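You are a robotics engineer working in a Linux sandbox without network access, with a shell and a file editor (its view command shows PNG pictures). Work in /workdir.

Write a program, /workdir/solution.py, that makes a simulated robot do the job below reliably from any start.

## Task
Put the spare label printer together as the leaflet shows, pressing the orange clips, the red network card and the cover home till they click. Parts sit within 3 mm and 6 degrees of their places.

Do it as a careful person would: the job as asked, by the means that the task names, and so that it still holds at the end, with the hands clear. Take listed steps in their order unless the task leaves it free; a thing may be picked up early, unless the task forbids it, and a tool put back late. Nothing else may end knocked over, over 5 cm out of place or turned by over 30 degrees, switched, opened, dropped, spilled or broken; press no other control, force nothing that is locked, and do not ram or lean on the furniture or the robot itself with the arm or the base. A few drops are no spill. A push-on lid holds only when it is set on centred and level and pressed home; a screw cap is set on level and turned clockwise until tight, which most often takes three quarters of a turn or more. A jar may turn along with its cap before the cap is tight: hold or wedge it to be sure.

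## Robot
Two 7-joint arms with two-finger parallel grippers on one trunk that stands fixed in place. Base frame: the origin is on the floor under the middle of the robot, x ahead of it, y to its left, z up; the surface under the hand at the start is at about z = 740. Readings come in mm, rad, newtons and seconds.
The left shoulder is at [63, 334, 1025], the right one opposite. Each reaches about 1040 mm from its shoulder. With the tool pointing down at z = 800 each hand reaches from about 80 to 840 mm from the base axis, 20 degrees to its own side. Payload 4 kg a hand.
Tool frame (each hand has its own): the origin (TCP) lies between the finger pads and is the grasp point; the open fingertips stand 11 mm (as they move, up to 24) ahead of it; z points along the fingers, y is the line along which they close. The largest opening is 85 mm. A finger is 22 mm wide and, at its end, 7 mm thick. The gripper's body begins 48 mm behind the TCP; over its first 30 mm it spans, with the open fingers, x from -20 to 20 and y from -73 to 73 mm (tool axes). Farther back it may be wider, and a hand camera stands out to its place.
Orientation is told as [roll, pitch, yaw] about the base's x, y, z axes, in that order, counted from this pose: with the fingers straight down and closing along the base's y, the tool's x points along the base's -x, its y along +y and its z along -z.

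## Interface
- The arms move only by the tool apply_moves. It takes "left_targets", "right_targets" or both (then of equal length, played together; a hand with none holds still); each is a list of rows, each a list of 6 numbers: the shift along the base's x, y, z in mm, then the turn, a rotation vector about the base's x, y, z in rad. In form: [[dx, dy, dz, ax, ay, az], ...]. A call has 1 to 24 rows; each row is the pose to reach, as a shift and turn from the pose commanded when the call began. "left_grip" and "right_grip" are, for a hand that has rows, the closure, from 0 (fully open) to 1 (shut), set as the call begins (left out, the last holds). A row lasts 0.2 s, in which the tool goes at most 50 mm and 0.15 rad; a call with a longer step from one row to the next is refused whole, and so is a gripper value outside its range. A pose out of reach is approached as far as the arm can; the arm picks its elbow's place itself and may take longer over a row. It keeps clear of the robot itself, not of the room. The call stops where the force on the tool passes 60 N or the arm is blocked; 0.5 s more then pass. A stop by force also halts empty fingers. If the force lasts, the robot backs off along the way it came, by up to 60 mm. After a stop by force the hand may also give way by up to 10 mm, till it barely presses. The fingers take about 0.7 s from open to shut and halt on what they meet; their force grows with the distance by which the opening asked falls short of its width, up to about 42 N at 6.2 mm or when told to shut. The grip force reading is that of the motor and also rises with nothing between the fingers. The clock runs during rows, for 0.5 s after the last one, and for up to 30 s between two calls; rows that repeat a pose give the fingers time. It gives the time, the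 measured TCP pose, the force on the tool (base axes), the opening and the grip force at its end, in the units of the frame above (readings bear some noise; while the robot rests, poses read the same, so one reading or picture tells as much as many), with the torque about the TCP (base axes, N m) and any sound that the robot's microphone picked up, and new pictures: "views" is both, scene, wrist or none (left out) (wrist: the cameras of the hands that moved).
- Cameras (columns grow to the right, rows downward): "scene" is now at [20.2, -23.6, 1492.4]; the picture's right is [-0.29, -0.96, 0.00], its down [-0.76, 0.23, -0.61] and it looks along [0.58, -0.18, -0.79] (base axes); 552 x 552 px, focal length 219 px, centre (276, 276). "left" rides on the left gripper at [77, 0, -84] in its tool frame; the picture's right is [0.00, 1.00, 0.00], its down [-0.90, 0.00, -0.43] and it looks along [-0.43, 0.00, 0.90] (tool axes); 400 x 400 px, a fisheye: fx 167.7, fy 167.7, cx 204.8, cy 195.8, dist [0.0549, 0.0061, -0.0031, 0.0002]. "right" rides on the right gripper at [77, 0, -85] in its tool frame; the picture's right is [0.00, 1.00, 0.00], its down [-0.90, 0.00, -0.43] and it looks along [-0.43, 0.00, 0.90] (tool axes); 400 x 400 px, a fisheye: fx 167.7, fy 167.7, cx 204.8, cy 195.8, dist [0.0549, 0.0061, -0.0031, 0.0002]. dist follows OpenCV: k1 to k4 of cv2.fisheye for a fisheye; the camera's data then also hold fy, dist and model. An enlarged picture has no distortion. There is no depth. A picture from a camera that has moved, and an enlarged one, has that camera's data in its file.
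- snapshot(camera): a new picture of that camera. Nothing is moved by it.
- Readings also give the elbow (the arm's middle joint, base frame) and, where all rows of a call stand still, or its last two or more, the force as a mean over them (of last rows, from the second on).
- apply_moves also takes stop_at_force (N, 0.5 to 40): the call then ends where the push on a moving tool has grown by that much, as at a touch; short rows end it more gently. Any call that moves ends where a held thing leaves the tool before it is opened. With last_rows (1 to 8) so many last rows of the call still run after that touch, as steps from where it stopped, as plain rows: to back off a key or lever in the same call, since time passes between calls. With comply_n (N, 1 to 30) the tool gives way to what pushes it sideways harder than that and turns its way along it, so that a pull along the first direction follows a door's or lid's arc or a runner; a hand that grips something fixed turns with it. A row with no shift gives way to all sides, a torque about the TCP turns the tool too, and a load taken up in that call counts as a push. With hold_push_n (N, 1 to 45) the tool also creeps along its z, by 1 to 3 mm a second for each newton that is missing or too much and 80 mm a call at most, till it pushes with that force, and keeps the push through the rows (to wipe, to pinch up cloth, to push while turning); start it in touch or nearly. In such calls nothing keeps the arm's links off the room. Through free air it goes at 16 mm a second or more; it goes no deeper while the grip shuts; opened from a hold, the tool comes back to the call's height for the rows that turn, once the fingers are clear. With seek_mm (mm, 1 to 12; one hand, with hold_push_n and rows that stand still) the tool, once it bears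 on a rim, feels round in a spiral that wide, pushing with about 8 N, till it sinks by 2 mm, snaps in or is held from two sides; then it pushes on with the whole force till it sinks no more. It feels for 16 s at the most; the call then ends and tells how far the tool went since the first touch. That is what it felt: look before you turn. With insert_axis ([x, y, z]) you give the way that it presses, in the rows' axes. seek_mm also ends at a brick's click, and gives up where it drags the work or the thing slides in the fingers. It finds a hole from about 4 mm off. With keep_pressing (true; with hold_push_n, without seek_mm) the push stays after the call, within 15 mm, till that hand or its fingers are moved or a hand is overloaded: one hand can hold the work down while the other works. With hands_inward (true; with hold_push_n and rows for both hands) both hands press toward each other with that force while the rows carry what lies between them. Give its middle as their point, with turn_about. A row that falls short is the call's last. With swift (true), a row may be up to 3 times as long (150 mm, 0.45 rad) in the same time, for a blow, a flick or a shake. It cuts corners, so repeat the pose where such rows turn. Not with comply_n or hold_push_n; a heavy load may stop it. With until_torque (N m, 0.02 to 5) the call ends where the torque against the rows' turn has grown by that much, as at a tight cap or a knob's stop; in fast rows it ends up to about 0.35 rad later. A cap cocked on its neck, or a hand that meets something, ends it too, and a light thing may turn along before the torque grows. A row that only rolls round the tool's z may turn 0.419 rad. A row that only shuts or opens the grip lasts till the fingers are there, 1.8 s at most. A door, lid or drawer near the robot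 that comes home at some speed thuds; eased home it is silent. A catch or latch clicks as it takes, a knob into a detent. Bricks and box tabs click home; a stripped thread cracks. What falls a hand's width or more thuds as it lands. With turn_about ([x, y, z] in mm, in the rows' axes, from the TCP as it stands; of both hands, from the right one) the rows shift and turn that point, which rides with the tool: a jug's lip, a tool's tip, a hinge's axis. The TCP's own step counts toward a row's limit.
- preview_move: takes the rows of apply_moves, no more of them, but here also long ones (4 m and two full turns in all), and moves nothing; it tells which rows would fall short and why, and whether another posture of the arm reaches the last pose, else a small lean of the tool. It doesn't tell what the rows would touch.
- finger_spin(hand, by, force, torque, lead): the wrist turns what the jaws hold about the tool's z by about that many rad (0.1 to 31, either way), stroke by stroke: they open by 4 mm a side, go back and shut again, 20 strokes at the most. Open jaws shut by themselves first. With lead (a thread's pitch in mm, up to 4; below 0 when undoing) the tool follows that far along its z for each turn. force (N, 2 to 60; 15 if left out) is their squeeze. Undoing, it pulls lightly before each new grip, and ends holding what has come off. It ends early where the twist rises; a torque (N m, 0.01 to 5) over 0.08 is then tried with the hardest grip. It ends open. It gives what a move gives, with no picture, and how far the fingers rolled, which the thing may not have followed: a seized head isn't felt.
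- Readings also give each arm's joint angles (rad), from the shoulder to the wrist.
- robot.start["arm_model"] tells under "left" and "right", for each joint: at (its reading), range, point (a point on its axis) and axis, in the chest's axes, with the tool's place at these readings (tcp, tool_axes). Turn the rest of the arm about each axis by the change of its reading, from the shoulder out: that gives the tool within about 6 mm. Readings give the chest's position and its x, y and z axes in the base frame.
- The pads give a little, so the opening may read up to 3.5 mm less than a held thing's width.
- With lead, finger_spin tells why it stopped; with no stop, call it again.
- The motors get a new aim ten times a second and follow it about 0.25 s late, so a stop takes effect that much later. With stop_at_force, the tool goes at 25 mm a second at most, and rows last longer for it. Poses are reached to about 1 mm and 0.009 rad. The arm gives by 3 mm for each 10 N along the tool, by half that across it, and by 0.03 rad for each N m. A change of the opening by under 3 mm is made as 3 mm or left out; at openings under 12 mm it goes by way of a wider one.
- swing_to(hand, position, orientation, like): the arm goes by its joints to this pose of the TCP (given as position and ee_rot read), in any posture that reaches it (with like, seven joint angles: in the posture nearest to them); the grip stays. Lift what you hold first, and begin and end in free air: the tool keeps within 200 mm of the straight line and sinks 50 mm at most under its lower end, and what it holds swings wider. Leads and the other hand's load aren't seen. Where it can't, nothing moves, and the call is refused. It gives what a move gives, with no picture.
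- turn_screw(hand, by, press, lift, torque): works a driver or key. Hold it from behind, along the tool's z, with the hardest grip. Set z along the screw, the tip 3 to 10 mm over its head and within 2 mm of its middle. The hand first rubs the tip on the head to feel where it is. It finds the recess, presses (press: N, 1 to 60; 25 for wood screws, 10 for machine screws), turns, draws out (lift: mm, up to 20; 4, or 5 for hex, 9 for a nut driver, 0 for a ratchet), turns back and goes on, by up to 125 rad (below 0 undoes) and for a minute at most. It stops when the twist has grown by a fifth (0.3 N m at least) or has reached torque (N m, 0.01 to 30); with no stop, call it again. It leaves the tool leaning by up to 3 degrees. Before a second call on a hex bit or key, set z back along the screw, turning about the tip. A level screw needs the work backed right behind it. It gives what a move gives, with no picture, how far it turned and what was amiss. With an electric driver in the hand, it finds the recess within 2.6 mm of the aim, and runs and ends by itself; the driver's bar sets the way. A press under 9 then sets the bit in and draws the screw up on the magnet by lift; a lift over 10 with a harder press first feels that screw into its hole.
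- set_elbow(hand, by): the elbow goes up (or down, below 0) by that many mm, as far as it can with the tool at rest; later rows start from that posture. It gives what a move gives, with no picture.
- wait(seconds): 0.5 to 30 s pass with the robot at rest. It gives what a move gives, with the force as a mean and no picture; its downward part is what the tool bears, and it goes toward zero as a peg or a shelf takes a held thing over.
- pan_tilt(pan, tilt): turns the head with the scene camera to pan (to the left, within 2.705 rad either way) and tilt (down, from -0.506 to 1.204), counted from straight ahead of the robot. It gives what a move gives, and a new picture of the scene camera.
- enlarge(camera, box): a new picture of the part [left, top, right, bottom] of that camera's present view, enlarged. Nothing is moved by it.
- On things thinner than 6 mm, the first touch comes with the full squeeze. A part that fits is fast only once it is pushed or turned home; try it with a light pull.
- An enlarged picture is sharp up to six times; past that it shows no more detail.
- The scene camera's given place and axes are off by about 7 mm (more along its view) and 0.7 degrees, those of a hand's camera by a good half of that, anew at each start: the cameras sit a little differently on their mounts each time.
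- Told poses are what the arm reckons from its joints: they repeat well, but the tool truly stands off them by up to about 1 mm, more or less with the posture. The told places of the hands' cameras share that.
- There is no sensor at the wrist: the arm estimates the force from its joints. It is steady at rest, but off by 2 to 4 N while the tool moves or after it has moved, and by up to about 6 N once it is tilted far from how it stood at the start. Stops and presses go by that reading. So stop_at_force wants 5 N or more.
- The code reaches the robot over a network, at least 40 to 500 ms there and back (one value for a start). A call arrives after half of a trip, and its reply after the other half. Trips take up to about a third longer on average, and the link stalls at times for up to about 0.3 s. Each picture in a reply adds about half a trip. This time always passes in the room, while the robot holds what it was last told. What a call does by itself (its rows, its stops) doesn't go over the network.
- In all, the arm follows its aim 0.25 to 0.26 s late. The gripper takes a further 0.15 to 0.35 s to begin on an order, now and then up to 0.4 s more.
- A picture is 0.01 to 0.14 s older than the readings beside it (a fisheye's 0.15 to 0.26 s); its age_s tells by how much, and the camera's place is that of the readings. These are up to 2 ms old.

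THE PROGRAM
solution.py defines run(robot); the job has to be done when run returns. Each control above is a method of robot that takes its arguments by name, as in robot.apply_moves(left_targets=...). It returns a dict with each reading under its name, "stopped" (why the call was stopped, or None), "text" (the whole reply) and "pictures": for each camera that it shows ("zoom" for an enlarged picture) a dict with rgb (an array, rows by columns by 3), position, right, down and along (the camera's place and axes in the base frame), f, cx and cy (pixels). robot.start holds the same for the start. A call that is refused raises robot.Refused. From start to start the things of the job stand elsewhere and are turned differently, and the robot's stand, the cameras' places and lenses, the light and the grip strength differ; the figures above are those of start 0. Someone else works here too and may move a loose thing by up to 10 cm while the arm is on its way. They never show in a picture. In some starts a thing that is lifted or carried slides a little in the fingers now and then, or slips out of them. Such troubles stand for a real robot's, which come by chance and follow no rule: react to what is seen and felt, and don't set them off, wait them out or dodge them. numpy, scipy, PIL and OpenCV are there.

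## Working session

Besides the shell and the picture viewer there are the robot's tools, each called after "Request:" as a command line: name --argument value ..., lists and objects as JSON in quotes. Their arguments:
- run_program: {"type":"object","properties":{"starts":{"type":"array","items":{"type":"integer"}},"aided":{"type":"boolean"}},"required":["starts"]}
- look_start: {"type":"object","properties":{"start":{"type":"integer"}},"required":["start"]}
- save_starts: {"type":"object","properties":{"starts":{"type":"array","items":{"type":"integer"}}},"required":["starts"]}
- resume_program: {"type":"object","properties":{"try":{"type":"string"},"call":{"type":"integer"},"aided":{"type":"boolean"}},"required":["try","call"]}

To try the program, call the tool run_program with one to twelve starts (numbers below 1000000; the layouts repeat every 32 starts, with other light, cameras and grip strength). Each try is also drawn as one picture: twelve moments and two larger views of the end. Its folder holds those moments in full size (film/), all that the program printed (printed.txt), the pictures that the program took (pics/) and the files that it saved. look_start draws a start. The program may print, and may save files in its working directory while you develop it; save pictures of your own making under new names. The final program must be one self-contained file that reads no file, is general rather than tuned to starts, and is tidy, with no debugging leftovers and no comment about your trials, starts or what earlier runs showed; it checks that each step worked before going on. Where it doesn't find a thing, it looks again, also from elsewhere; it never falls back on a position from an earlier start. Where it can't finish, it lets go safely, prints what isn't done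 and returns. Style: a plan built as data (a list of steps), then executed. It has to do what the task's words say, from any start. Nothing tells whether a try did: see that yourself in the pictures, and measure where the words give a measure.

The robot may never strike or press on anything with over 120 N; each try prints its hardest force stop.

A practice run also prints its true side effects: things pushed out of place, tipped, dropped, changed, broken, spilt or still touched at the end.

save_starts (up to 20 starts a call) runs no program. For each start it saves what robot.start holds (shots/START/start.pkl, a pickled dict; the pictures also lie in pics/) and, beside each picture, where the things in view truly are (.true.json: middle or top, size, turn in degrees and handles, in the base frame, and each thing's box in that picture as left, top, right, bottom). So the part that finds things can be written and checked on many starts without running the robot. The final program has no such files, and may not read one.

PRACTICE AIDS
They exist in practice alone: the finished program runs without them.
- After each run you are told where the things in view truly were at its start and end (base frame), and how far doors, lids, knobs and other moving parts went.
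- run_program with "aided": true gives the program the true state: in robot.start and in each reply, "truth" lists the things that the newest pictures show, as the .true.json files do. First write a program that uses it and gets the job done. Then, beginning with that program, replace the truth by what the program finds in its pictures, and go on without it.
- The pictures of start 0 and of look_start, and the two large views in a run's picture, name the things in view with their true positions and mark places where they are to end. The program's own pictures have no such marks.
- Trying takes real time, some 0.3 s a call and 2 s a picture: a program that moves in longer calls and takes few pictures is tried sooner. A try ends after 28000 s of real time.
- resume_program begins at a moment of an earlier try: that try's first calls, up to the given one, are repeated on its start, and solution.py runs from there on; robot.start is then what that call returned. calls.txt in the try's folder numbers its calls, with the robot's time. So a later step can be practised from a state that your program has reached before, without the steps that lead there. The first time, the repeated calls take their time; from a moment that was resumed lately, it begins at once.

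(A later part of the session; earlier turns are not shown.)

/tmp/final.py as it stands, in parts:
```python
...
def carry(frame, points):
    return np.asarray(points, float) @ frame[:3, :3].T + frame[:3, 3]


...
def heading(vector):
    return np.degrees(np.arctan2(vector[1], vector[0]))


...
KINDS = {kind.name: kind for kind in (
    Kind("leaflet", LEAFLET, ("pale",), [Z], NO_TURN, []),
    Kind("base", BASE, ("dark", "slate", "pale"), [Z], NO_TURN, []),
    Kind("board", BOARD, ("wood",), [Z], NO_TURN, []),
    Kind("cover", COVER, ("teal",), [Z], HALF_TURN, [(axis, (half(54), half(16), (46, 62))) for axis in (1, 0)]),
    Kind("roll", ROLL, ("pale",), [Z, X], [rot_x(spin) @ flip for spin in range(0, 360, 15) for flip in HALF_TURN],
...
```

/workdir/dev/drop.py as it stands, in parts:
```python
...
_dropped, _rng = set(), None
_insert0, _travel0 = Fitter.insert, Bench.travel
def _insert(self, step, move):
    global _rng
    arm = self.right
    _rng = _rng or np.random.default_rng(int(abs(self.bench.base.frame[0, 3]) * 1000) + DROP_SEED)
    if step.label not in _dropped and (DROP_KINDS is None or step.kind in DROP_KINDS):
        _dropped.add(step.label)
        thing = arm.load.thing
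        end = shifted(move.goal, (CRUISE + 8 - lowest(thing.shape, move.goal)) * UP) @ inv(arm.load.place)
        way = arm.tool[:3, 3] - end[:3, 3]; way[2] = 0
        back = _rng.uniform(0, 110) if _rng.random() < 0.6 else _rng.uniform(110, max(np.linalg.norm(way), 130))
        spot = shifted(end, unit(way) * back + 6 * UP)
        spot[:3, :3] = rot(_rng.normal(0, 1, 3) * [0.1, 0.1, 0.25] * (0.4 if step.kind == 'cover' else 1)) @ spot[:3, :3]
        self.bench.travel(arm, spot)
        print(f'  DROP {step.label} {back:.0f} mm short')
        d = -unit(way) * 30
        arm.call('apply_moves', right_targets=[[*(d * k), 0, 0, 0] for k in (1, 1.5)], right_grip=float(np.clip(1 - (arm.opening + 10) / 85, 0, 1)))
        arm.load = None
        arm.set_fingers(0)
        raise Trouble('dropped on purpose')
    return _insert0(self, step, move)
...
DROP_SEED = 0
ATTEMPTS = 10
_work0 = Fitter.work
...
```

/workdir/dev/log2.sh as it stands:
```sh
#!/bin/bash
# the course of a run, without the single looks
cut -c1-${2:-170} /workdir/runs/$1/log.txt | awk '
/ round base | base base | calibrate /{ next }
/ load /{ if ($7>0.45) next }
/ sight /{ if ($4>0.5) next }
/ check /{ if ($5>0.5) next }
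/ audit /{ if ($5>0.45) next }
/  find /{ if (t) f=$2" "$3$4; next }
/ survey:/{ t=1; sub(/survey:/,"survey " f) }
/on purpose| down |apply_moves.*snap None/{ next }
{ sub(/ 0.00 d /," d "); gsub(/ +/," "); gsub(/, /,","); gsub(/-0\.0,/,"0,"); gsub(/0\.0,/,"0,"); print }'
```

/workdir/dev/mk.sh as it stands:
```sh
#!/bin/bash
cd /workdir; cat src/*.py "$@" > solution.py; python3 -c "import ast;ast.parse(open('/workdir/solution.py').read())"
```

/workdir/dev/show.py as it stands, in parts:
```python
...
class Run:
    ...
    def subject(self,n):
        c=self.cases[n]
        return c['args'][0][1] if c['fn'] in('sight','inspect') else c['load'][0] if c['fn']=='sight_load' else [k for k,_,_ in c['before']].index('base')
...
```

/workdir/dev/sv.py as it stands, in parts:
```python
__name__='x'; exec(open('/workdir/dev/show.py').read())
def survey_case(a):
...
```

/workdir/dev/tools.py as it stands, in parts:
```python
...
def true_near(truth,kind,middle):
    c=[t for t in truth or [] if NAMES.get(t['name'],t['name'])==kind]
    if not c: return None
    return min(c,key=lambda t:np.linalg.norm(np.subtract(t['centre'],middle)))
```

Request:
run_program --starts '[4,10,11,12,13,14]' --aided true

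```text
start 4: the program ran to its end; ended at 1587 s after 801 calls; force stops 0; side effects: none; picture: runs/022_start4/film.png
truly, at the start (base frame, mm): spare printer base middle [692.0, -316.0, 767.0], turned -83.0 degrees; platen roller middle [609.0, -116.0, 757.0], turned 7.0 degrees; print head middle [665.0, -38.0, 759.0], turned -174.0 degrees; peel bar middle [603.0, 88.0, 754.0], turned 97.0 degrees; narrow label roll middle [784.0, -97.0, 777.0], turned 7.0 degrees; roll guide middle [390.0, 0.0, 767.0], turned 142.0 degrees; roll guide middle [705.0, 78.0, 767.0], turned -60.0 degrees; battery pack middle [411.0, -629.0, 768.0], turned -163.0 degrees; bearing clip middle [477.0, -161.0, 748.0], turned -124.0 degrees; bearing clip middle [624.0, -473.0, 748.0], turned 77.0 degrees; network card middle [453.0, -74.0, 746.0], turned 159.0 degrees; spare printer cover middle [675.0, -625.0, 771.0], turned -71.0 degrees; thumb nut middle [565.0, 178.0, 748.0], turned 90.0 degrees; thumb nut middle [565.0, 238.0, 748.0], turned 90.0 degrees; thumb nut middle [623.0, 178.0, 748.0], turned 90.0 degrees; thumb nut middle [623.0, 238.0, 748.0], turned 90.0 degrees
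truly, at the end (base frame, mm): spare printer base middle [692.0, -316.0, 767.0], turned -83.0 degrees; platen roller middle [638.0, -319.0, 772.0], turned 7.0 degrees; print head middle [655.0, -320.0, 791.0], turned -83.0 degrees; peel bar middle [601.0, -327.0, 766.0], turned -83.0 degrees; narrow label roll middle [742.0, -310.0, 792.0], turned -173.0 degrees; roll guide middle [737.0, -273.0, 779.0], turned 97.0 degrees; roll guide middle [746.0, -345.0, 779.0], turned -82.0 degrees; battery pack middle [749.0, -370.0, 780.0], turned -83.0 degrees; bearing clip middle [632.0, -277.0, 789.0], turned 98.0 degrees; bearing clip middle [644.0, -368.0, 789.0], turned 98.0 degrees; network card middle [734.0, -248.0, 778.0], turned 97.0 degrees; spare printer cover middle [704.0, -314.0, 816.0], turned 97.0 degrees; thumb nut middle [565.0, 238.0, 748.0], turned 90.0 degrees; thumb nut middle [623.0, 238.0, 748.0], turned 90.0 degrees; thumb nut middle [565.0, 178.0, 748.0], turned 90.0 degrees; guide rail middle [690.0, 355.0, 756.0], turned 0.0 degrees
right guide: the guide slipped out of the fingers
The printer is put together. [715 s real, 421 in calls]

start 10: the program ran to its end; ended at 1145 s after 648 calls; force stops 0; side effects: none; picture: runs/022_start10/film.png
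truly, at the start (base frame, mm): spare printer base middle [583.0, -340.0, 767.0], turned -93.0 degrees; platen roller middle [557.0, -140.0, 757.0], turned 20.0 degrees; print head middle [437.0, -139.0, 751.0], turned -51.0 degrees; peel bar middle [427.0, 153.0, 754.0], turned 84.0 degrees; narrow label roll middle [723.0, -83.0, 777.0], turned 20.0 degrees; roll guide middle [625.0, 75.0, 767.0], turned 7.0 degrees; roll guide middle [550.0, 96.0, 767.0], turned 132.0 degrees; battery pack middle [762.0, -327.0, 768.0], turned 179.0 degrees; bearing clip middle [412.0, -414.0, 748.0], turned 86.0 degrees; bearing clip middle [399.0, -272.0, 748.0], turned 121.0 degrees; network card middle [417.0, 62.0, 746.0], turned -29.0 degrees; spare printer cover middle [621.0, -718.0, 771.0], turned -51.0 degrees; thumb nut middle [515.0, 178.0, 748.0], turned 90.0 degrees; thumb nut middle [573.0, 178.0, 748.0], turned 90.0 degrees; parts board middle [653.0, -108.0, 746.0], turned -70.0 degrees; thumb nut middle [515.0, 238.0, 748.0], turned 90.0 degrees
truly, at the end (base frame, mm): spare printer base middle [583.0, -340.0, 767.0], turned -93.0 degrees; platen roller middle [530.0, -334.0, 772.0], turned -3.0 degrees; print head middle [547.0, -338.0, 791.0], turned -93.0 degrees; peel bar middle [491.0, -335.0, 766.0], turned -93.0 degrees; narrow label roll middle [633.0, -343.0, 792.0], turned -3.0 degrees; roll guide middle [635.0, -307.0, 779.0], turned 87.0 degrees; roll guide middle [631.0, -379.0, 779.0], turned -93.0 degrees; battery pack middle [630.0, -405.0, 780.0], turned 87.0 degrees; bearing clip middle [527.0, -383.0, 789.0], turned 86.0 degrees; bearing clip middle [532.0, -291.0, 789.0], turned 86.0 degrees; network card middle [637.0, -281.0, 778.0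], turned -93.0 degrees; spare printer cover middle [596.0, -341.0, 816.0], turned 87.0 degrees; thumb nut middle [515.0, 238.0, 748.0], turned 90.0 degrees; guide rail middle [640.0, 355.0, 756.0], turned 0.0 degrees; thumb nut middle [573.0, 238.0, 748.0], turned 90.0 degrees; guide rail middle [640.0, 303.0, 756.0], turned 0.0 degrees
The printer is put together. [568 s real, 315 in calls]

start 11: the program ran to its end; ended at 1249 s after 681 calls; force stops 0; side effects: none; picture: runs/022_start11/film.png
truly, at the start (base frame, mm): spare printer base middle [601.0, -320.0, 767.0], turned -90.0 degrees; platen roller middle [529.0, -103.0, 757.0], turned 0.0 degrees; print head middle [683.0, -186.0, 759.0], turned 18.0 degrees; peel bar middle [440.0, 70.0, 754.0], turned -99.0 degrees; narrow label roll middle [705.0, -105.0, 777.0], turned 0.0 degrees; roll guide middle [629.0, 46.0, 767.0], turned -108.0 degrees; roll guide middle [770.0, 61.0, 767.0], turned -10.0 degrees; battery pack middle [495.0, -481.0, 768.0], turned -19.0 degrees; bearing clip middle [558.0, -446.0, 748.0], turned -42.0 degrees; bearing clip middle [409.0, -306.0, 748.0], turned -143.0 degrees; network card middle [504.0, 51.0, 746.0], turned 77.0 degrees; spare printer cover middle [652.0, -586.0, 771.0], turned 174.0 degrees; thumb nut middle [515.0, 178.0, 748.0], turned 90.0 degrees; thumb nut middle [573.0, 178.0, 748.0], turned 90.0 degrees; thumb nut middle [515.0, 238.0, 748.0], turned 90.0 degrees; thumb nut middle [573.0, 238.0, 748.0], turned 90.0 degrees
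truly, at the end (base frame, mm): spare printer base middle [601.0, -320.0, 767.0], turned -90.0 degrees; platen roller middle [547.0, -318.0, 772.0], turned 0.0 degrees; print head middle [564.0, -320.0, 791.0], turned -90.0 degrees; peel bar middle [510.0, -320.0, 766.0], turned 90.0 degrees; narrow label roll middle [651.0, -320.0, 792.0], turned 0.0 degrees; roll guide middle [652.0, -283.0, 779.0], turned 90.0 degrees; roll guide middle [652.0, -356.0, 779.0], turned -90.0 degrees; battery pack middle [652.0, -382.0, 780.0], turned 90.0 degrees; bearing clip middle [547.0, -366.0, 789.0], turned 90.0 degrees; bearing clip middle [547.0, -274.0, 789.0], turned 90.0 degrees; network card middle [651.0, -258.0, 778.0], turned -90.0 degrees; spare printer cover middle [614.0, -320.0, 816.0], turned 90.0 degrees; thumb nut middle [515.0, 238.0, 748.0], turned 90.0 degrees; guide rail middle [640.0, 355.0, 756.0], turned 0.0 degrees; thumb nut middle [573.0, 238.0, 748.0], turned 90.0 degrees; guide rail middle [640.0, 303.0, 756.0], turned 0.0 degrees
The printer is put together. [572 s real, 341 in calls]

start 12: the program ran to its end; ended at 1275 s after 714 calls; force stops 0; side effects: none; picture: runs/022_start12/film.png
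truly, at the start (base frame, mm): spare printer base middle [513.0, -357.0, 767.0], turned -1.0 degrees; platen roller middle [529.0, -103.0, 757.0], turned 0.0 degrees; print head middle [607.0, -65.0, 759.0], turned -4.0 degrees; peel bar middle [383.0, -219.0, 754.0], turned 177.0 degrees; narrow label roll middle [705.0, -105.0, 777.0], turned 0.0 degrees; roll guide middle [692.0, -232.0, 767.0], turned 108.0 degrees; roll guide middle [405.0, 21.0, 767.0], turned -146.0 degrees; battery pack middle [387.0, -493.0, 768.0], turned -171.0 degrees; bearing clip middle [434.0, -580.0, 748.0], turned -122.0 degrees; bearing clip middle [718.0, -362.0, 748.0], turned -52.0 degrees; network card middle [683.0, 70.0, 746.0], turned -155.0 degrees; spare printer cover middle [616.0, -653.0, 771.0], turned -168.0 degrees; thumb nut middle [515.0, 178.0, 748.0], turned 90.0 degrees; thumb nut middle [573.0, 178.0, 748.0], turned 90.0 degrees; thumb nut middle [515.0, 238.0, 748.0], turned 90.0 degrees; parts board middle [630.0, -105.0, 746.0], turned -90.0 degrees
truly, at the end (base frame, mm): spare printer base middle [512.0, -360.0, 767.0], turned -2.0 degrees; platen roller middle [508.0, -414.0, 772.0], turned 88.0 degrees; print head middle [512.0, -397.0, 791.0], turned -2.0 degrees; peel bar middle [510.0, -452.0, 766.0], turned 178.0 degrees; narrow label roll middle [514.0, -310.0, 792.0], turned -92.0 degrees; roll guide middle [550.0, -311.0, 779.0], turned -2.0 degrees; battery pack middle [576.0, -312.0, 780.0], turned -2.0 degrees; bearing clip middle [465.0, -412.0, 789.0], turned -1.0 degrees; network card middle [452.0, -308.0, 778.0], turned 178.0 degrees; spare printer cover middle [513.0, -347.0, 816.0], turned 178.0 degrees; thumb nut middle [515.0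, 238.0, 748.0], turned 90.0 degrees; guide rail middle [640.0, 355.0, 756.0], turned 0.0 degrees; thumb nut middle [573.0, 238.0, 748.0], turned 90.0 degrees; guide rail middle [640.0, 303.0, 756.0], turned 0.0 degrees; thumb nut middle [515.0, 178.0, 748.0], turned 90.0 degrees; thumb nut middle [573.0, 178.0, 748.0], turned 90.0 degrees
The printer is put together. [634 s real, 361 in calls]

start 13: the program ran to its end; ended at 1282 s after 655 calls; force stops 0; side effects: none; picture: runs/022_start13/film.png
truly, at the start (base frame, mm): spare printer base middle [653.0, -484.0, 767.0], turned -75.0 degrees; platen roller middle [536.0, -196.0, 757.0], turned -2.0 degrees; print head middle [442.0, -325.0, 751.0], turned 14.0 degrees; peel bar middle [330.0, -282.0, 754.0], turned 167.0 degrees; narrow label roll middle [712.0, -203.0, 777.0], turned -2.0 degrees; roll guide middle [375.0, -147.0, 767.0], turned -167.0 degrees; roll guide middle [615.0, 30.0, 767.0], turned -110.0 degrees; battery pack middle [391.0, -536.0, 768.0], turned 121.0 degrees; bearing clip middle [310.0, -493.0, 748.0], turned 161.0 degrees; bearing clip middle [474.0, -532.0, 748.0], turned -163.0 degrees; network card middle [715.0, -328.0, 746.0], turned 103.0 degrees; spare printer cover middle [719.0, -755.0, 771.0], turned -6.0 degrees; thumb nut middle [515.0, 78.0, 748.0], turned 90.0 degrees; thumb nut middle [573.0, 78.0, 748.0], turned 90.0 degrees; parts board middle [637.0, -201.0, 746.0], turned -92.0 degrees; thumb nut middle [515.0, 138.0, 748.0], turned 90.0 degrees
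truly, at the end (base frame, mm): spare printer base middle [653.0, -484.0, 767.0], turned -75.0 degrees; platen roller middle [600.0, -495.0, 772.0], turned 15.0 degrees; print head middle [617.0, -494.0, 791.0], turned -75.0 degrees; peel bar middle [564.0, -507.0, 766.0], turned 105.0 degrees; narrow label roll middle [701.0, -472.0, 792.0], turned -165.0 degrees; roll guide middle [692.0, -436.0, 779.0], turned 105.0 degrees; roll guide middle [711.0, -507.0, 779.0], turned -75.0 degrees; battery pack middle [717.0, -530.0, 780.0], turned -75.0 degrees; bearing clip middle [612.0, -542.0, 789.0], turned 104.0 degrees; bearing clip middle [589.0, -453.0, 789.0], turned 104.0 degrees; network card middle [685.0, -411.0, 778.0], turned -75.0 degrees; spare printer cover middle [665.0, -481.0, 816.0], turned -75.0 degrees; guide rail middle [640.0, 255.0, 756.0], turned 0.0 degrees; thumb nut middle [515.0, 138.0, 748.0], turned 90.0 degrees; guide rail middle [640.0, 203.0, 756.0], turned 0.0 degrees; thumb nut middle [573.0, 138.0, 748.0], turned 90.0 degrees
The printer is put together. [617 s real, 342 in calls]

start 14: the program ran to its end; ended at 1796 s after 952 calls; force stops 0; side effects: none; picture: runs/022_start14/film.png
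truly, at the start (base frame, mm): spare printer base middle [602.0, -375.0, 767.0], turned 101.0 degrees; platen roller middle [541.0, -138.0, 757.0], turned 8.0 degrees; print head middle [468.0, 67.0, 751.0], turned 125.0 degrees; peel bar middle [383.0, -41.0, 754.0], turned -26.0 degrees; narrow label roll middle [715.0, -117.0, 777.0], turned 8.0 degrees; roll guide middle [691.0, 22.0, 767.0], turned 115.0 degrees; roll guide middle [591.0, 72.0, 767.0], turned -113.0 degrees; battery pack middle [446.0, -249.0, 768.0], turned -162.0 degrees; bearing clip middle [430.0, -407.0, 748.0], turned -175.0 degrees; bearing clip middle [541.0, -510.0, 748.0], turned -149.0 degrees; network card middle [358.0, -183.0, 746.0], turned 96.0 degrees; spare printer cover middle [679.0, -677.0, 771.0], turned -22.0 degrees; thumb nut middle [515.0, 178.0, 748.0], turned 90.0 degrees; thumb nut middle [573.0, 178.0, 748.0], turned 90.0 degrees; parts board middle [641.0, -127.0, 746.0], turned -82.0 degrees; thumb nut middle [515.0, 238.0, 748.0], turned 90.0 degrees
truly, at the end (base frame, mm): spare printer base middle [602.0, -375.0, 767.0], turned 101.0 degrees; platen roller middle [656.0, -367.0, 772.0], turned -169.0 degrees; print head middle [639.0, -367.0, 791.0], turned 101.0 degrees; peel bar middle [693.0, -357.0, 766.0], turned -79.0 degrees; narrow label roll middle [553.0, -384.0, 792.0], turned 11.0 degrees; roll guide middle [546.0, -348.0, 779.0], turned 101.0 degrees; roll guide middle [560.0, -420.0, 779.0], turned -79.0 degrees; battery pack middle [541.0, -323.0, 780.0], turned -79.0 degrees; bearing clip middle [646.0, -319.0, 789.0], turned 100.0 degrees; network card middle [565.0, -445.0, 778.0], turned 101.0 degrees; spare printer cover middle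 [590.0, -377.0, 816.0], turned 101.0 degrees; thumb nut middle [515.0, 238.0, 748.0], turned 90.0 degrees; guide rail middle [640.0, 355.0, 756.0], turned 0.0 degrees; thumb nut middle [573.0, 238.0, 748.0], turned 90.0 degrees; guide rail middle [640.0, 303.0, 756.0], turned 0.0 degrees; thumb nut middle [515.0, 178.0, 748.0], turned 90.0 degrees
label roll: the roll slipped out of the fingers
right guide: the guide slipped out of the fingers
network card: the fingers shut to 0 mm on the card
The printer is put together. [826 s real, 494 in calls]
```

```bash
cd /workdir; ls runs/022_start12 | head; dev/log2.sh 022_start12; echo; dev/log2.sh 022_start14
```

```text
calls.txt
cases.pkl
film
film.png
log.txt
pics
printed.txt
solution.py
 1 survey [] 14 24601
platen roller direct right 3.8 16.0 (34,26)
 8 in roller d [-0.5,0,-0.3] a [0,0,0.1]
left clip direct right 2.3 20.0 (38,30)
 16 in clip d [0.1,-0.3,0.6] a [-0.1,0,-0.1]
 16 pressed snap clip d [0.3,-0.5,-0.6] a [0.2,-0.1,-0.2]
right clip direct right 2.3 20.0 (38,30)
 24 in clip d [0.5,0.2,5.6] a [0,-0.3,0.1]
 28 in clip d [-0.2,0.1,5.1] a [0,-0.3,-0.3]
 ! apply_moves 413.8 None stopped in row 12 (right hand): it sank and bears again,or is held from two sides; the commanded pose is now the measured one
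 28 seek clip d [-3.2,-1.9,1.4] a [0.7,-1.0,-1.4]
 28 pressed snap clip d [-2.7,-2.1,0.0] a [0.5,-1.1,-1.3]
print head direct right 2.7 16.0 (34,26)
 36 in head d [-0.2,0,-1.0] a [0.1,-0.1,0.1]
peel bar direct right 2.3 10.0 (28,20)
 44 in bar d [0.1,-0.3,0.4] a [-0.1,-0.1,-0.1]
label roll direct right 1.5 52.0 (70,62)
 52 in roll d [0.4,0.1,-0.4] a [0,0.1,0.0]
left guide direct right 5.9 60.0 (78,65)
 60 in guide d [-0.4,-0.4,0.5] a [0,0.3,0.2]
right guide direct right 9.2 60.0 (78,65)
 68 in guide d [0.5,0.4,0.9] a [-0.1,-0.1,0.2]
network card via right 19.9 36.0 (54,46)
network card via right 8.4 36.0 (54,46)
network card direct right 2.1 36.0 (54,46)
 84 in card d [0.9,0.3,14.6] a [-0.1,0.4,0.3]
 88 in card d [0.9,0,3.3] a [0,-0.3,-0.0]
 88 pressed snap card d [-0.2,0,-1.5] a [0,-0.3,-0.0]
battery direct right 1.9 50.0 (68,60)
 96 in battery d [-0.4,-0.2,0.5] a [0,-0.1,-0.0]
cover direct right 2.0 16.0 (34,26)
 104 in cover d [0.2,-0.2,1.1] a [0.1,0,-0.0]
 104 pressed snap cover d [-0.1,-0.1,-0.1] a [0.1,-0.2,-0.1]
The printer is put together.

 1 survey [] 14 24846
platen roller direct right 3.9 16.0 (34,26)
 8 in roller d [0,-0.4,-0.3] a [0.1,0,0.0]
left clip direct right 2.9 20.0 (32,30)
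 16 in clip d [-0.2,0.1,0.7] a [-0.1,-0.2,0.3]
 16 pressed snap clip d [-0.5,0.4,-0.4] a [0.2,-0.2,0.3]
right clip direct right 2.4 20.0 (38,30)
 24 in clip d [-0.1,0.5,1.0] a [0.4,-0.4,-0.1]
 24 pressed snap clip d [0.4,0.4,-0.5] a [0.6,-0.1,0.0]
print head direct right 2.7 16.0 (34,26)
 32 in head d [0.1,-0.1,0.4] a [0,0.4,-0.4]
peel bar direct right 2.0 10.0 (28,20)
 40 in bar d [0.5,-0.2,0.1] a [0,-0.3,-0.2]
label roll direct right 1.5 52.0 (70,62)
 ! apply_moves 643.5 None stopped in row 7 (right hand): the held thing left the tool; the commanded pose is now the measured one
label roll: the roll slipped out of the fingers
 45 survey roll [0.74] [('roll',[693,-184,777],[0,0,1.0])] 14 20731
label roll direct right 1.5 52.0 (70,62)
 52 in roll d [0.5,-0.1,0.7] a [0.1,-0.2,-0.2]
left guide direct right 5.9 60.0 (78,65)
 60 in guide d [-0.2,0.3,0.2] a [0,0.3,-0.3]
right guide via right 4.9 6.0 (24,16)
right guide direct right 5.9 60.0 (78,65)
 ! apply_moves 1054.8 thud stopped in row 24 (right hand): the held thing left the tool; the commanded pose is now the measured one
right guide: the guide slipped out of the fingers
 69 survey guide [0.53] [('guide',[538,-237,767],[0,0,1.0])] 14 19934
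right guide direct right 5.9 60.0 (78,65)
 76 in guide d [0.5,-0.3,-0.2] a [0,0,-0.2]
network card via right 9.3 36.0 (48,46)
network card: the fingers shut to 0 mm on the card
 80 survey card [0.6,0.09] [('card',[392,-96,746],[1.0,0,-0.0])] 14 20841
network card via right 9.5 36.0 (54,46)
network card direct right 2.1 36.0 (54,46)
 91 in card d [-1.0,0,3.1] a [-0.3,0.2,0.1]
 91 pressed snap card d [-0.9,-0.2,-1.7] a [-0.1,0.7,0.0]
battery direct right 1.8 50.0 (68,60)
 99 in battery d [0.6,0.5,1.5] a [0,0,-0.0]
cover direct right 2.8 54.0 (72,64)
 107 in cover d [-0.2,0.5,1.2] a [-0.1,0.1,0.3]
 107 pressed snap cover d [-0.2,0.6,-0.1] a [0,0.1,0.3]
The printer is put together.
```

```bash
cd /workdir; export OMP_NUM_THREADS=1 OPENBLAS_NUM_THREADS=1; sed -n 14,48p runs/022_start12/log.txt | cut -c1-150; grep -n "def true_near" -A 12 dev/tools.py
```

```text
platen roller direct right 3.8 16.0 (34, 26)
    2 sight roller 0.79 d [-0.0, -0.5, -0.4] a [-0.0, -0.0, 0.1]
    3 sight roller 0.79 d [-0.2, 0.1, -0.3] a [0.0, 0.0, 0.0]
    4 load 0.74 0.75 0.78 roller 0.74 d [-0.1, -0.3, 0.0] a [0.0, -0.0, -0.0]
    5 load 0.74 0.74 0.76 roller 0.74 d [-0.1, -0.1, 0.0] a [0.0, 0.0, 0.1]
    6 base base 0.64 d [0.0, 0.5, -0.2] a [-0.0, -0.0, -0.0]
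    7 load 0.74 0.74 0.74 roller 0.74 d [-0.1, 0.1, -0.0] a [-0.0, 0.1, -0.1]
    8 base base 0.70 d [0.0, -0.4, -0.1] a [-0.0, -0.0, 0.0]
    8 in roller 0.00 d [-0.5, -0.0, -0.3] a [0.0, -0.0, 0.1]
    9 round base 0.66 d [-0.1, -0.0, -0.2] a [0.0, 0.0, -0.0]
    9 check 0.69 roller 0.69 d [0.4, -0.4, 0.3] a [-0.0, 0.4, 0.2]
left clip direct right 2.3 20.0 (38, 30)
   10 sight clip 0.68 d [0.3, -0.4, -0.0] a [0.0, -0.0, -0.4]
   11 sight clip 0.67 d [-0.1, -0.1, -0.0] a [-0.0, -0.0, -0.1]
   12 load 0.64 0.65 0.73 clip 0.64 d [0.0, -0.5, 0.0] a [-0.0, 0.1, 0.1]
   13 load 0.76 0.80 0.87 clip 0.76 d [0.1, 0.1, 0.0] a [-0.0, 0.1, 0.2]
   14 base base 0.77 d [-0.0, -0.1, 0.1] a [-0.0, -0.0, -0.0]
   15 load 0.77 0.79 0.87 clip 0.77 d [0.1, -0.1, 0.0] a [-0.0, 0.0, 0.1]
   16 base base 0.72 d [-0.1, 0.1, 0.1] a [-0.0, -0.0, 0.0]
   16 in clip 0.00 d [0.1, -0.3, 0.6] a [-0.1, -0.0, -0.1]
      ! apply_moves 293.4 snap None
   16 pressed snap clip 0.00 d [0.3, -0.5, -0.6] a [0.2, -0.1, -0.2]
   17 round base 0.66 d [0.3, -0.2, -0.2] a [0.0, -0.0, 0.1]
   17 check 0.68 clip 0.67 d [-0.1, 0.1, -0.8] a [0.0, 0.6, 0.1]
right clip direct right 2.3 20.0 (38, 30)
   18 sight clip 0.73 d [-0.1, 0.1, -0.0] a [0.0, 0.0, -1.0]
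   19 sight clip 0.75 d [0.1, 0.2, -0.0] a [-0.0, 0.0, -0.0]
   20 load 0.67 0.74 0.84 clip 0.67 d [0.3, -0.5, 0.0] a [-0.0, 0.1, 0.2]
   21 load 0.69 0.77 0.84 clip 0.69 d [0.3, -0.0, 0.0] a [-0.0, 0.1, 0.2]
   22 base base 0.72 d [-0.0, 0.0, -0.1] a [-0.0, -0.0, 0.1]
   23 load 0.73 0.80 0.88 clip 0.73 d [0.1, 0.1, 0.0] a [-0.0, 0.1, 0.3]
   24 base base 0.69 d [0.1, 0.4, -0.1] a [-0.0, -0.0, -0.0]
   24 in clip 0.00 d [0.5, 0.2, 5.6] a [-0.0, -0.3, 0.1]
   25 load 0.72 0.75 0.85 clip 0.72 d [0.2, -0.0, 0.0] a [-0.0, 0.0, 0.1]
   26 base base 0.72 d [-0.1, -0.2, -0.0] a [-0.0, -0.0, -0.0]
145:def true_near(truth,kind,middle):
146-    c=[t for t in truth or [] if NAMES.get(t['name'],t['name'])==kind]
147-    if not c: return None
148-    return min(c,key=lambda t:np.linalg.norm(np.subtract(t['centre'],middle)))
```

```bash
cd /workdir; export OMP_NUM_THREADS=1 OPENBLAS_NUM_THREADS=1; cat > /tmp/t6.py <<'E'
__name__='x'; exec(open('/workdir/dev/show.py').read())
r=Run(sys.argv[1])
for n in map(int,sys.argv[2:]):
    c=r.cases[n]; i=r.subject(n); k,f,_=c['after'][i]; B=[f for k,f,_ in c['after'] if k=='base'][0]
    m=carry(f,KINDS[k].shape.middle); t=true_near(c['views'][-1]['truth'],k,m)
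    print(n,c['fn'],k,np.round(m,1),t and (t['centre'],t.get('turn')), t and np.round(B[:3,:3].T@(m-t['centre']),2), round(heading(f[:,0]),2))
E
python3 /tmp/t6.py 022_start12 10 11 12 13 14 15 16 17 18 19 20 21 22 23 24 25 26 27 28 29
```

```text
10 sight clip [ 433.2 -579.6  748.4] ([434.0, -580.0, 748.0], None) [-0.79  0.35  0.45] 57.65
11 sight clip [ 433.2 -579.8  748.4] ([434.0, -580.0, 748.0], None) [-0.79  0.19  0.45] 57.56
12 sight_load clip [ 433.5 -579.4  799. ] ([434.0, -580.0, 799.0], None) [-0.49  0.54  0.05] 57.44
13 sight_load clip [ 465.4 -411.3  834.1] ([467.0, -411.0, 834.0], None) [-1.55 -0.34  0.15] 178.28
14 sight_base base [ 512.8 -357.9  766.6] ([513.0, -357.0, 767.0], None) [-0.17 -0.89 -0.37] -1.24
15 sight_load clip [ 465.4 -410.5  797.9] ([467.0, -411.0, 798.0], None) [-1.65  0.47 -0.06] 178.71
16 sight_base base [ 512.7 -357.8  766.8] ([513.0, -357.0, 767.0], None) [-0.28 -0.8  -0.23] -1.2
17 inspect clip [ 465.9 -411.2  788.7] ([467.0, -411.0, 789.0], None) [-1.11 -0.21 -0.33] 178.85
18 sight clip [ 718.  -363.1  748.4] ([718.0, -362.0, 748.0], None) [-0.   -1.09  0.45] 128.48
19 sight clip [ 717.8 -363.2  748.4] ([718.0, -362.0, 748.0], None) [-0.2  -1.18  0.45] 128.43
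20 sight_load clip [ 718.3 -363.6  798.4] ([719.0, -362.0, 798.0], None) [-0.66 -1.64  0.45] 128.26
21 sight_load clip [ 558.  -412.7  834.9] ([559.0, -413.0, 835.0], None) [-0.97  0.3  -0.05] -1.25
22 sight_base base [ 512.9 -358.   766.5] ([514.0, -358.0, 767.0], None) [-1.05  0.02 -0.5 ] -1.1
23 sight_load clip [ 557.7 -412.8  798.1] ([559.0, -413.0, 798.0], None) [-1.35  0.17  0.15] -1.51
24 sight_base base [ 513.1 -357.6  766.5] ([514.0, -358.0, 767.0], None) [-0.94  0.37 -0.55] -1.11
25 sight_load clip [ 558.1 -411.8  833.9] ([559.0, -412.0, 834.0], None) [-0.94  0.15 -0.06] -1.19
26 sight_base base [ 513.  -357.8  766.4] ([514.0, -358.0, 767.0], None) [-1.02  0.16 -0.58] -1.12
27 sight_load clip [ 557.7 -412.6  797.5] ([559.0, -413.0, 797.0], None) [-1.29  0.4   0.54] -1.38
28 sight_base base [ 513.1 -357.9  766.4] ([514.0, -358.0, 767.0], None) [-0.89  0.05 -0.57] -1.09
29 inspect clip [ 556.  -415.6  788.5] ([557.0, -415.0, 789.0], None) [-1.02 -0.63 -0.46] -1.91
```

```bash
cd /workdir; python3 - <<'E'
s=open('dev/drop.py').read()
s=s.replace("""        _dropped.add(step.label)
""","""        _dropped.add(step.label)
        if _rng.random() > DROP_CHANCE: return _insert0(self, step, move)
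""")
s=s[:s.index('ATTEMPTS = 10')]+"ATTEMPTS = 8\nDROP_CHANCE = 0.55\n"
open('dev/drop.py','w').write(s)
E
dev/mk.sh dev/note.py dev/drop.py
```

```text
(no output)
```

Request:
run_program --starts '[40,41,47,35]' --aided true

```text
start 40: the program ran to its end; ended at 1520 s after 831 calls; force stops 0; side effects: none; picture: runs/023_start40/film.png
truly, at the start (base frame, mm): spare printer base middle [659.0, -316.0, 767.0], turned -3.0 degrees; platen roller middle [552.0, -95.0, 757.0], turned -4.0 degrees; print head middle [685.0, -13.0, 757.0], turned -99.0 degrees; peel bar middle [462.0, -138.0, 754.0], turned 124.0 degrees; narrow label roll middle [727.0, -109.0, 777.0], turned -4.0 degrees; roll guide middle [294.0, -36.0, 767.0], turned 174.0 degrees; roll guide middle [494.0, 43.0, 767.0], turned -163.0 degrees; battery pack middle [462.0, -315.0, 768.0], turned -12.0 degrees; bearing clip middle [522.0, -436.0, 748.0], turned 144.0 degrees; bearing clip middle [534.0, -343.0, 748.0], turned 173.0 degrees; network card middle [713.0, 111.0, 746.0], turned 26.0 degrees; spare printer cover middle [533.0, -697.0, 771.0], turned 113.0 degrees; thumb nut middle [515.0, 178.0, 748.0], turned 90.0 degrees; thumb nut middle [573.0, 178.0, 748.0], turned 90.0 degrees; thumb nut middle [515.0, 238.0, 748.0], turned 90.0 degrees; parts board middle [653.0, -104.0, 746.0], turned -94.0 degrees
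truly, at the end (base frame, mm): spare printer base middle [658.0, -317.0, 767.0], turned -3.0 degrees; platen roller middle [653.0, -371.0, 772.0], turned 87.0 degrees; print head middle [657.0, -355.0, 791.0], turned -3.0 degrees; peel bar middle [472.0, -490.0, 784.0], turned -118.0 degrees; narrow label roll middle [727.0, -109.0, 777.0], turned -4.0 degrees; roll guide middle [294.0, -36.0, 767.0], turned 174.0 degrees; roll guide middle [494.0, 43.0, 767.0], turned -163.0 degrees; battery pack middle [462.0, -316.0, 768.0], turned -12.0 degrees; bearing clip middle [609.0, -369.0, 789.0], turned -3.0 degrees; bearing clip middle [701.0, -374.0, 789.0], turned -3.0 degrees; network card middle [713.0, 111.0, 746.0], turned 26.0 degrees; spare printer cover middle [533.0, -697.0, 771.0], turned 113.0 degrees; thumb nut middle [515.0, 238.0, 748.0], turned 90.0 degrees; guide rail middle [640.0, 355.0, 756.0], turned 0.0 degrees; thumb nut middle [573.0, 238.0, 748.0], turned 90.0 degrees; guide rail middle [640.0, 303.0, 756.0], turned 0.0 degrees
truly, parts that move: glue remover spray trigger turns from 0 (shut) to 20 (open) degrees: -0 at the start, -0 to -0 on the way, -0 at the end
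print head: the head is not where it was
print head: the right hand did not get there (None)
Not done: peel bar, label roll, left guide, right guide, network card, battery, cover [688 s real, 432 in calls]

start 41: the program ran to its end; ended at 1389 s after 807 calls; force stops 0; side effects: none; picture: runs/023_start41/film.png
truly, at the start (base frame, mm): spare printer base middle [579.0, -298.0, 767.0], turned -91.0 degrees; platen roller middle [559.0, -100.0, 757.0], turned 6.0 degrees; print head middle [447.0, -94.0, 751.0], turned 175.0 degrees; peel bar middle [471.0, -14.0, 754.0], turned -34.0 degrees; narrow label roll middle [734.0, -83.0, 777.0], turned 6.0 degrees; roll guide middle [377.0, 115.0, 767.0], turned 72.0 degrees; roll guide middle [889.0, -24.0, 767.0], turned 15.0 degrees; battery pack middle [330.0, -396.0, 768.0], turned 153.0 degrees; bearing clip middle [462.0, -574.0, 748.0], turned -132.0 degrees; bearing clip middle [402.0, -361.0, 748.0], turned 113.0 degrees; network card middle [773.0, 123.0, 746.0], turned -55.0 degrees; spare printer cover middle [619.0, -585.0, 771.0], turned -127.0 degrees; thumb nut middle [515.0, 178.0, 748.0], turned 90.0 degrees; thumb nut middle [573.0, 178.0, 748.0], turned 90.0 degrees; thumb nut middle [515.0, 238.0, 748.0], turned 90.0 degrees; thumb nut middle [573.0, 238.0, 748.0], turned 90.0 degrees
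truly, at the end (base frame, mm): spare printer base middle [580.0, -298.0, 767.0], turned -91.0 degrees; platen roller middle [526.0, -294.0, 772.0], turned -1.0 degrees; print head middle [543.0, -297.0, 791.0], turned -91.0 degrees; peel bar middle [471.0, -14.0, 754.0], turned -34.0 degrees; narrow label roll middle [734.0, -83.0, 777.0], turned 6.0 degrees; roll guide middle [377.0, 115.0, 767.0], turned 72.0 degrees; roll guide middle [889.0, -24.0, 767.0], turned 15.0 degrees; battery pack middle [330.0, -396.0, 768.0], turned 153.0 degrees; bearing clip middle [526.0, -251.0, 789.0], turned -90.0 degrees; bearing clip middle [525.0, -343.0, 789.0], turned 90.0 degrees; network card middle [773.0, 123.0, 746.0], turned -55.0 degrees; spare printer cover middle [619.0, -585.0, 771.0], turned -127.0 degrees; thumb nut middle [515.0, 238.0, 748.0], turned 90.0 degrees; guide rail middle [640.0, 355.0, 756.0], turned 0.0 degrees; thumb nut middle [573.0, 238.0, 748.0], turned 90.0 degrees; guide rail middle [640.0, 303.0, 756.0], turned 0.0 degrees
right clip: the right hand did not get there (stopped in row 24 (right hand): the arm was blocked (upper arm on something outside)
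Not done: peel bar, label roll, left guide, right guide, network card, battery, cover [692 s real, 399 in calls]

start 47: the program ran to its end; ended at 3052 s after 1763 calls; force stops 0; side effects: none; picture: runs/023_start47/film.png
truly, at the start (base frame, mm): spare printer base middle [668.0, -303.0, 767.0], turned -99.0 degrees; platen roller middle [609.0, -81.0, 757.0], turned -2.0 degrees; print head middle [892.0, -23.0, 751.0], turned -5.0 degrees; peel bar middle [440.0, 96.0, 754.0], turned 136.0 degrees; narrow label roll middle [785.0, -88.0, 777.0], turned -1.0 degrees; roll guide middle [811.0, 45.0, 767.0], turned -63.0 degrees; roll guide middle [519.0, -20.0, 767.0], turned -145.0 degrees; battery pack middle [587.0, -514.0, 768.0], turned 163.0 degrees; bearing clip middle [559.0, -647.0, 748.0], turned -41.0 degrees; bearing clip middle [479.0, -510.0, 748.0], turned -9.0 degrees; network card middle [735.0, 134.0, 746.0], turned 133.0 degrees; spare printer cover middle [737.0, -549.0, 771.0], turned -170.0 degrees; thumb nut middle [615.0, 178.0, 748.0], turned 90.0 degrees; thumb nut middle [615.0, 238.0, 748.0], turned 90.0 degrees
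truly, at the end (base frame, mm): spare printer base middle [668.0, -303.0, 767.0], turned -99.0 degrees; platen roller middle [615.0, -292.0, 772.0], turned -9.0 degrees; print head middle [631.0, -297.0, 791.0], turned -99.0 degrees; peel bar middle [578.0, -289.0, 766.0], turned -99.0 degrees; narrow label roll middle [717.0, -311.0, 792.0], turned 171.0 degrees; roll guide middle [712.0, -347.0, 779.0], turned -99.0 degrees; roll guide middle [723.0, -275.0, 779.0], turned 80.0 degrees; battery pack middle [708.0, -372.0, 780.0], turned -100.0 degrees; bearing clip middle [622.0, -249.0, 790.0], turned 80.0 degrees; bearing clip middle [608.0, -340.0, 789.0], turned 82.0 degrees; network card middle [727.0, -250.0, 778.0], turned -99.0 degrees; spare printer cover middle [680.0, -305.0, 816.0], turned -99.0 degrees; thumb nut middle [615.0, 238.0, 748.0], turned 90.0 degrees; glue remover spray middle [0.0, -650.0, 1012.0], turned 160.0 degrees; thumb nut middle [615.0, 178.0, 748.0], turned 90.0 degrees; thumb nut middle [673.0, 238.0, 748.0], turned 90.0 degrees
left clip: the clip is not where it was
right clip: the clip slipped out of the fingers
network card: the card slipped out of the fingers
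cover: the printer's base does not fit its pictures
cover: the printer's base does not fit its pictures
The printer is put together. [1288 s real, 846 in calls]

start 35: the program ran to its end; ended at 2091 s after 1158 calls; force stops 0; side effects: none; picture: runs/023_start35/film.png
truly, at the start (base frame, mm): spare printer base middle [639.0, -377.0, 767.0], turned -92.0 degrees; platen roller middle [561.0, -84.0, 757.0], turned -22.0 degrees; print head middle [713.0, -42.0, 757.0], turned -115.0 degrees; peel bar middle [466.0, -338.0, 754.0], turned -27.0 degrees; narrow label roll middle [723.0, -152.0, 777.0], turned -22.0 degrees; roll guide middle [662.0, 111.0, 767.0], turned -111.0 degrees; roll guide middle [414.0, 11.0, 767.0], turned 12.0 degrees; battery pack middle [599.0, -701.0, 768.0], turned -166.0 degrees; bearing clip middle [530.0, -679.0, 748.0], turned 47.0 degrees; bearing clip middle [535.0, -531.0, 748.0], turned -108.0 degrees; network card middle [547.0, 66.0, 746.0], turned 118.0 degrees; spare printer cover middle [692.0, -565.0, 771.0], turned -91.0 degrees; thumb nut middle [515.0, 128.0, 748.0], turned 90.0 degrees; thumb nut middle [573.0, 128.0, 748.0], turned 90.0 degrees; thumb nut middle [515.0, 188.0, 748.0], turned 90.0 degrees; parts board middle [653.0, -124.0, 746.0], turned -112.0 degrees
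truly, at the end (base frame, mm): spare printer base middle [639.0, -377.0, 767.0], turned -92.0 degrees; platen roller middle [585.0, -374.0, 772.0], turned -2.0 degrees; print head middle [602.0, -376.0, 791.0], turned -91.0 degrees; peel bar middle [565.0, -398.0, 766.0], turned 89.0 degrees; narrow label roll middle [723.0, -152.0, 777.0], turned 158.0 degrees; roll guide middle [662.0, 111.0, 767.0], turned -111.0 degrees; roll guide middle [414.0, 11.0, 767.0], turned 12.0 degrees; battery pack middle [599.0, -701.0, 768.0], turned -166.0 degrees; bearing clip middle [586.0, -329.0, 789.0], turned 89.0 degrees; bearing clip middle [584.0, -421.0, 789.0], turned 88.0 degrees; network card middle [547.0, 66.0, 746.0], turned 118.0 degrees; spare printer cover middle [692.0, -565.0, 771.0], turned -91.0 degrees; guide rail middle [640.0, 305.0, 756.0], turned 0.0 degrees; thumb nut middle [515.0, 188.0, 748.0], turned 90.0 degrees; guide rail middle [640.0, 253.0, 756.0], turned 0.0 degrees; thumb nut middle [573.0, 188.0, 748.0], turned 90.0 degrees
peel bar: the bar can't be taken where it lies
peel bar: no bar is in view
peel bar: no bar is in view
peel bar: no bar is in view
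peel bar: the bar can't be taken where it lies
peel bar: no bar is in view
peel bar: the bar can't be taken where it lies
Not done: peel bar, label roll, left guide, right guide, network card, battery, cover [1609 s real, 583 in calls]
```

```bash
cd /workdir; for s in 40 41 35 47; do echo "== $s"; dev/log2.sh 023_start$s 220 | grep -v " in \| pressed snap"; done
```

```text
== 40
 1 survey [] 14 23001
platen roller direct right 3.9 16.0 (34,26)
left clip direct right 2.4 29.0 (47,39)
 DROP left clip 119 mm short
 13 survey clip [0.54,0.46,[('clip',[523,-436,748],[0,0,1.0]),('clip',[535,-356,748],[0,0,-1.0])] 14 20886
left clip direct right 2.3 20.0 (38,30)
right clip via right 28.1 29.0 (47,39)
right clip via right 22.7 29.0 (47,39)
right clip via right 9.0 29.0 (47,39)
right clip direct right 2.3 20.0 (38,30)
 44 seek clip d [-1.4,-1.1,1.3] a [-0.5,0.1,-0.8]
print head direct right 3.0 16.0 (34,26)
print head direct right 5.2 16.0 (34,26)
 49 sight head 0.34 d [0,0,0.0] a [0,0,0.0]
print head: the head is not where it was
 50 survey head [0.64] [('head',[708,41,751],[0,0,1.0])] 14 22326
print head direct right 5.4 16.0 (34,26)
print head: the right hand did not get there (None)
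 54 survey head [0.54] [('head',[349,110,751],[0,0,1.0])] 14 29292
print head direct right 2.7 16.0 (34,26)
peel bar direct right 2.0 10.0 (28,20)
 DROP peel bar 172 mm short
 66 survey bar [0.42,0.22,[('bar',[464,-282,754],[0.01,0.28,-0.96])] 14 21459
peel bar via right 24.1 10.0 (28,20)
 67 sight bar 0.42 d [-0.6,0,-0.0] a [0,0.2,-0.8]
 68 sight bar 0.40 d [0,0,-0.0] a [0,0,0.0]
peel bar via right 6.2 10.0 (28,20)
 71 sight bar 0.48 d [0,-2.0,8.6] a [176.8,0,-0.0]
peel bar via right 6.2 10.0 (28,20)
peel bar via right 6.2 10.0 (28,20)
peel bar via right 6.2 10.0 (28,20)
peel bar via right 6.2 10.0 (28,20)
peel bar via right 6.2 10.0 (28,20)
 76 sight bar 0.49 d [0,0.2,0.4] a [-178.6,0,-0.0]
Not done: peel bar,label roll,left guide,right guide,network card,battery,cover
== 41
 1 survey [] 14 20673
platen roller direct right 3.9 16.0 (34,26)
left clip direct right 2.7 20.0 (38,30)
 DROP left clip 79 mm short
 13 survey clip [0.43,0.41,[('clip',[497,-300,768],[-0.05,0.99,-0.15]),('clip',[461,-573,748],[0,0,1.0])] 14 21988
left clip direct right 2.3 20.0 (38,30)
right clip via right 17.3 20.0 (32,30)
right clip via right 17.1 20.0 (27,30)
right clip via right 8.0 20.0 (32,30)
right clip direct right 2.3 20.0 (38,30)
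 DROP right clip 72 mm short
 ! apply_moves 617.5 thud None
 34 survey clip [0.47] [('clip',[568,-449,748],[0,0,-1.0])] 14 21372
right clip via right 21.4 20.0 (27,30)
right clip via right 7.2 20.0 (38,30)
 39 survey clip [0.45,0.06] [('clip',[350,-729,755],[0,1.0,0.0])] 14 27736
right clip via right 7.5 20.0 (38,30)
right clip direct right 2.3 20.0 (38,30)
print head direct right 2.7 16.0 (34,26)
 DROP print head 13 mm short
 55 survey head [0.45,0.21,[('head',[562,-297,782],[0.55,0.17,0.82])] 14 21534
print head direct right 3.7 16.0 (28,26)
peel bar direct right 2.0 10.0 (28,20)
peel bar via right 17.7 10.0 (28,20)
peel bar direct right 2.0 10.0 (28,20)
peel bar via right 17.7 10.0 (28,20)
peel bar direct right 2.0 10.0 (28,20)
peel bar via right 17.7 10.0 (28,20)
peel bar direct right 2.0 10.0 (28,20)
peel bar via right 17.7 10.0 (28,20)
 72 sight bar 0.48 d [-1.1,0.3,-0.3] a [-179.8,-0.1,0.8]
Not done: peel bar,label roll,left guide,right guide,network card,battery,cover
== 35
 1 survey [] 14 37961
platen roller direct right 3.9 16.0 (34,26)
left clip direct right 2.3 20.0 (38,30)
 DROP left clip 206 mm short
 ! apply_moves 278.1 thud None
 13 survey clip [0.49,0.44,[('clip',[530,-679,748],[0,0,1.0]),('clip',[553,-511,755],[0,1.0,0.0])] 14 29271
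left clip direct right 2.3 20.0 (38,30)
right clip via right 15.7 17.0 (35,27)
right clip via right 6.7 20.0 (38,30)
right clip direct right 2.3 20.0 (38,30)
print head direct right 3.3 16.0 (34,26)
print head direct right 4.7 16.0 (34,26)
 DROP print head 295 mm short
 43 survey head [0.34,0.14,[('head',[695,-266,758],[0.01,-0.8,-0.6])] 14 30097
print head via right 8.4 60.0 (67,70)
print head direct right 2.7 16.0 (34,26)
 48 sight head 0.21 d [9.0,-13.1,-0.0] a [0.1,180,0.0]
print head: the head is not where it was
 49 survey head [0.51] [('head',[464,-621,751],[0,0,1.0])] 14 33046
print head direct right 2.7 16.0 (34,26)
peel bar direct right 2.0 10.0 (28,20)
 DROP peel bar 14 mm short
 61 survey bar [0.32,0.2,[('bar',[564,-398,772],[0.1,-0.15,0.98])] 14 30194
peel bar: the bar can't be taken where it lies
 62 survey bar [0.24,0.21,[] 13 33068
 63 survey bar [0.23,0.15,[] 13 30861
 64 survey bar [0.2,0.19,[] 13 29524
 65 survey bar [0.33,0.22,[('bar',[566,-398,767],[0.04,-0.08,1.0])] 14 32684
peel bar: the bar can't be taken where it lies
 66 survey bar [0.24,0.18,[] 13 31060
 67 survey bar [0.32,0.15,[('bar',[566,-398,767],[0.04,-0.09,1.0])] 14 30445
peel bar: the bar can't be taken where it lies
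Not done: peel bar,label roll,left guide,right guide,network card,battery,cover
== 47
 1 survey [] 14 16990
platen roller direct right 3.8 16.0 (34,26)
left clip direct right 2.3 20.0 (38,30)
 11 sight clip 0.28 d [0,0,-0.0] a [0,0,-0.1]
left clip: the clip is not where it was
 12 survey clip [0.61,0.49] [('clip',[559,-647,748],[0,0,1.0]),('clip',[418,-464,748],[0,0,1.0])] 14 13834
left clip direct right 2.3 20.0 (38,30)
 DROP left clip 8 mm short
 16 survey clip [0.54,0.48,[('clip',[560,-646,748],[0,0,1.0]),('clip',[646,-254,766],[0,1.0,0.0])] 14 14052
left clip direct right 2.3 20.0 (38,30)
 ! apply_moves 566.5 pop None
right clip via right 24.4 20.0 (27,30)
right clip: the clip slipped out of the fingers
 29 survey clip [0.56] [('clip',[448,-121,748],[0,0,-1.0])] 14 13776
right clip via right 19.9 20.0 (38,30)
right clip via right 7.4 20.0 (38,30)
right clip direct right 2.3 20.0 (38,30)
print head via right 8.9 16.0 (34,26)
print head direct right 2.7 16.0 (34,26)
peel bar direct right 1.9 10.0 (28,20)
label roll direct right 2.1 52.0 (70,62)
 DROP label roll 119 mm short
 69 survey roll [0.51,0.04,[('roll',[751,-199,770],[0.99,0.06,0.13])] 14 13817
label roll via right 6.2 58.0 (76,68)
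label roll direct right 1.5 52.0 (70,62)
left guide direct right 5.9 60.0 (78,65)
right guide via right 5.9 6.0 (24,16)
right guide direct right 5.9 60.0 (78,65)
 DROP right guide 54 mm short
 97 survey guide [0.53,0.18] [('guide',[665,-325,819],[-0.01,0.78,0.62])] 14 14187
right guide via right 5.9 6.0 (24,16)
right guide direct right 5.9 60.0 (78,65)
network card via right 22.0 52.0 (70,62)
network card via right 8.5 36.0 (54,46)
network card: the card slipped out of the fingers
 116 survey card [0.59,0.08] [('card',[437,-8,746],[1.0,0,0.0])] 14 13801
network card via right 8.6 36.0 (54,46)
network card direct right 2.1 36.0 (54,46)
battery direct right 1.8 50.0 (68,60)
 DROP battery 38 mm short
 132 survey battery [0.51,0.08,[('battery',[683,-420,749],[1.0,0,0.0])] 14 13884
battery via right 7.5 50.0 (68,60)
battery direct right 1.8 50.0 (68,60)
cover direct right 3.0 54.0 (72,64)
 DROP cover 83 mm short
 148 survey battery [0.51,0.08,[('cover',[737,-553,819],[0,0,1.0])] 14 13884
cover: the printer's base does not fit its pictures
 149 survey battery [0.51,0.08,[('cover',[737,-553,819],[0,0,1.0])] 14 13884
cover: the printer's base does not fit its pictures
 150 survey cover [0.32,0.03,[('cover',[694,-359,811],[0.28,0.21,0.94])] 14 17938
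cover direct right 4.5 54.0 (72,64)
The printer is put together.
```

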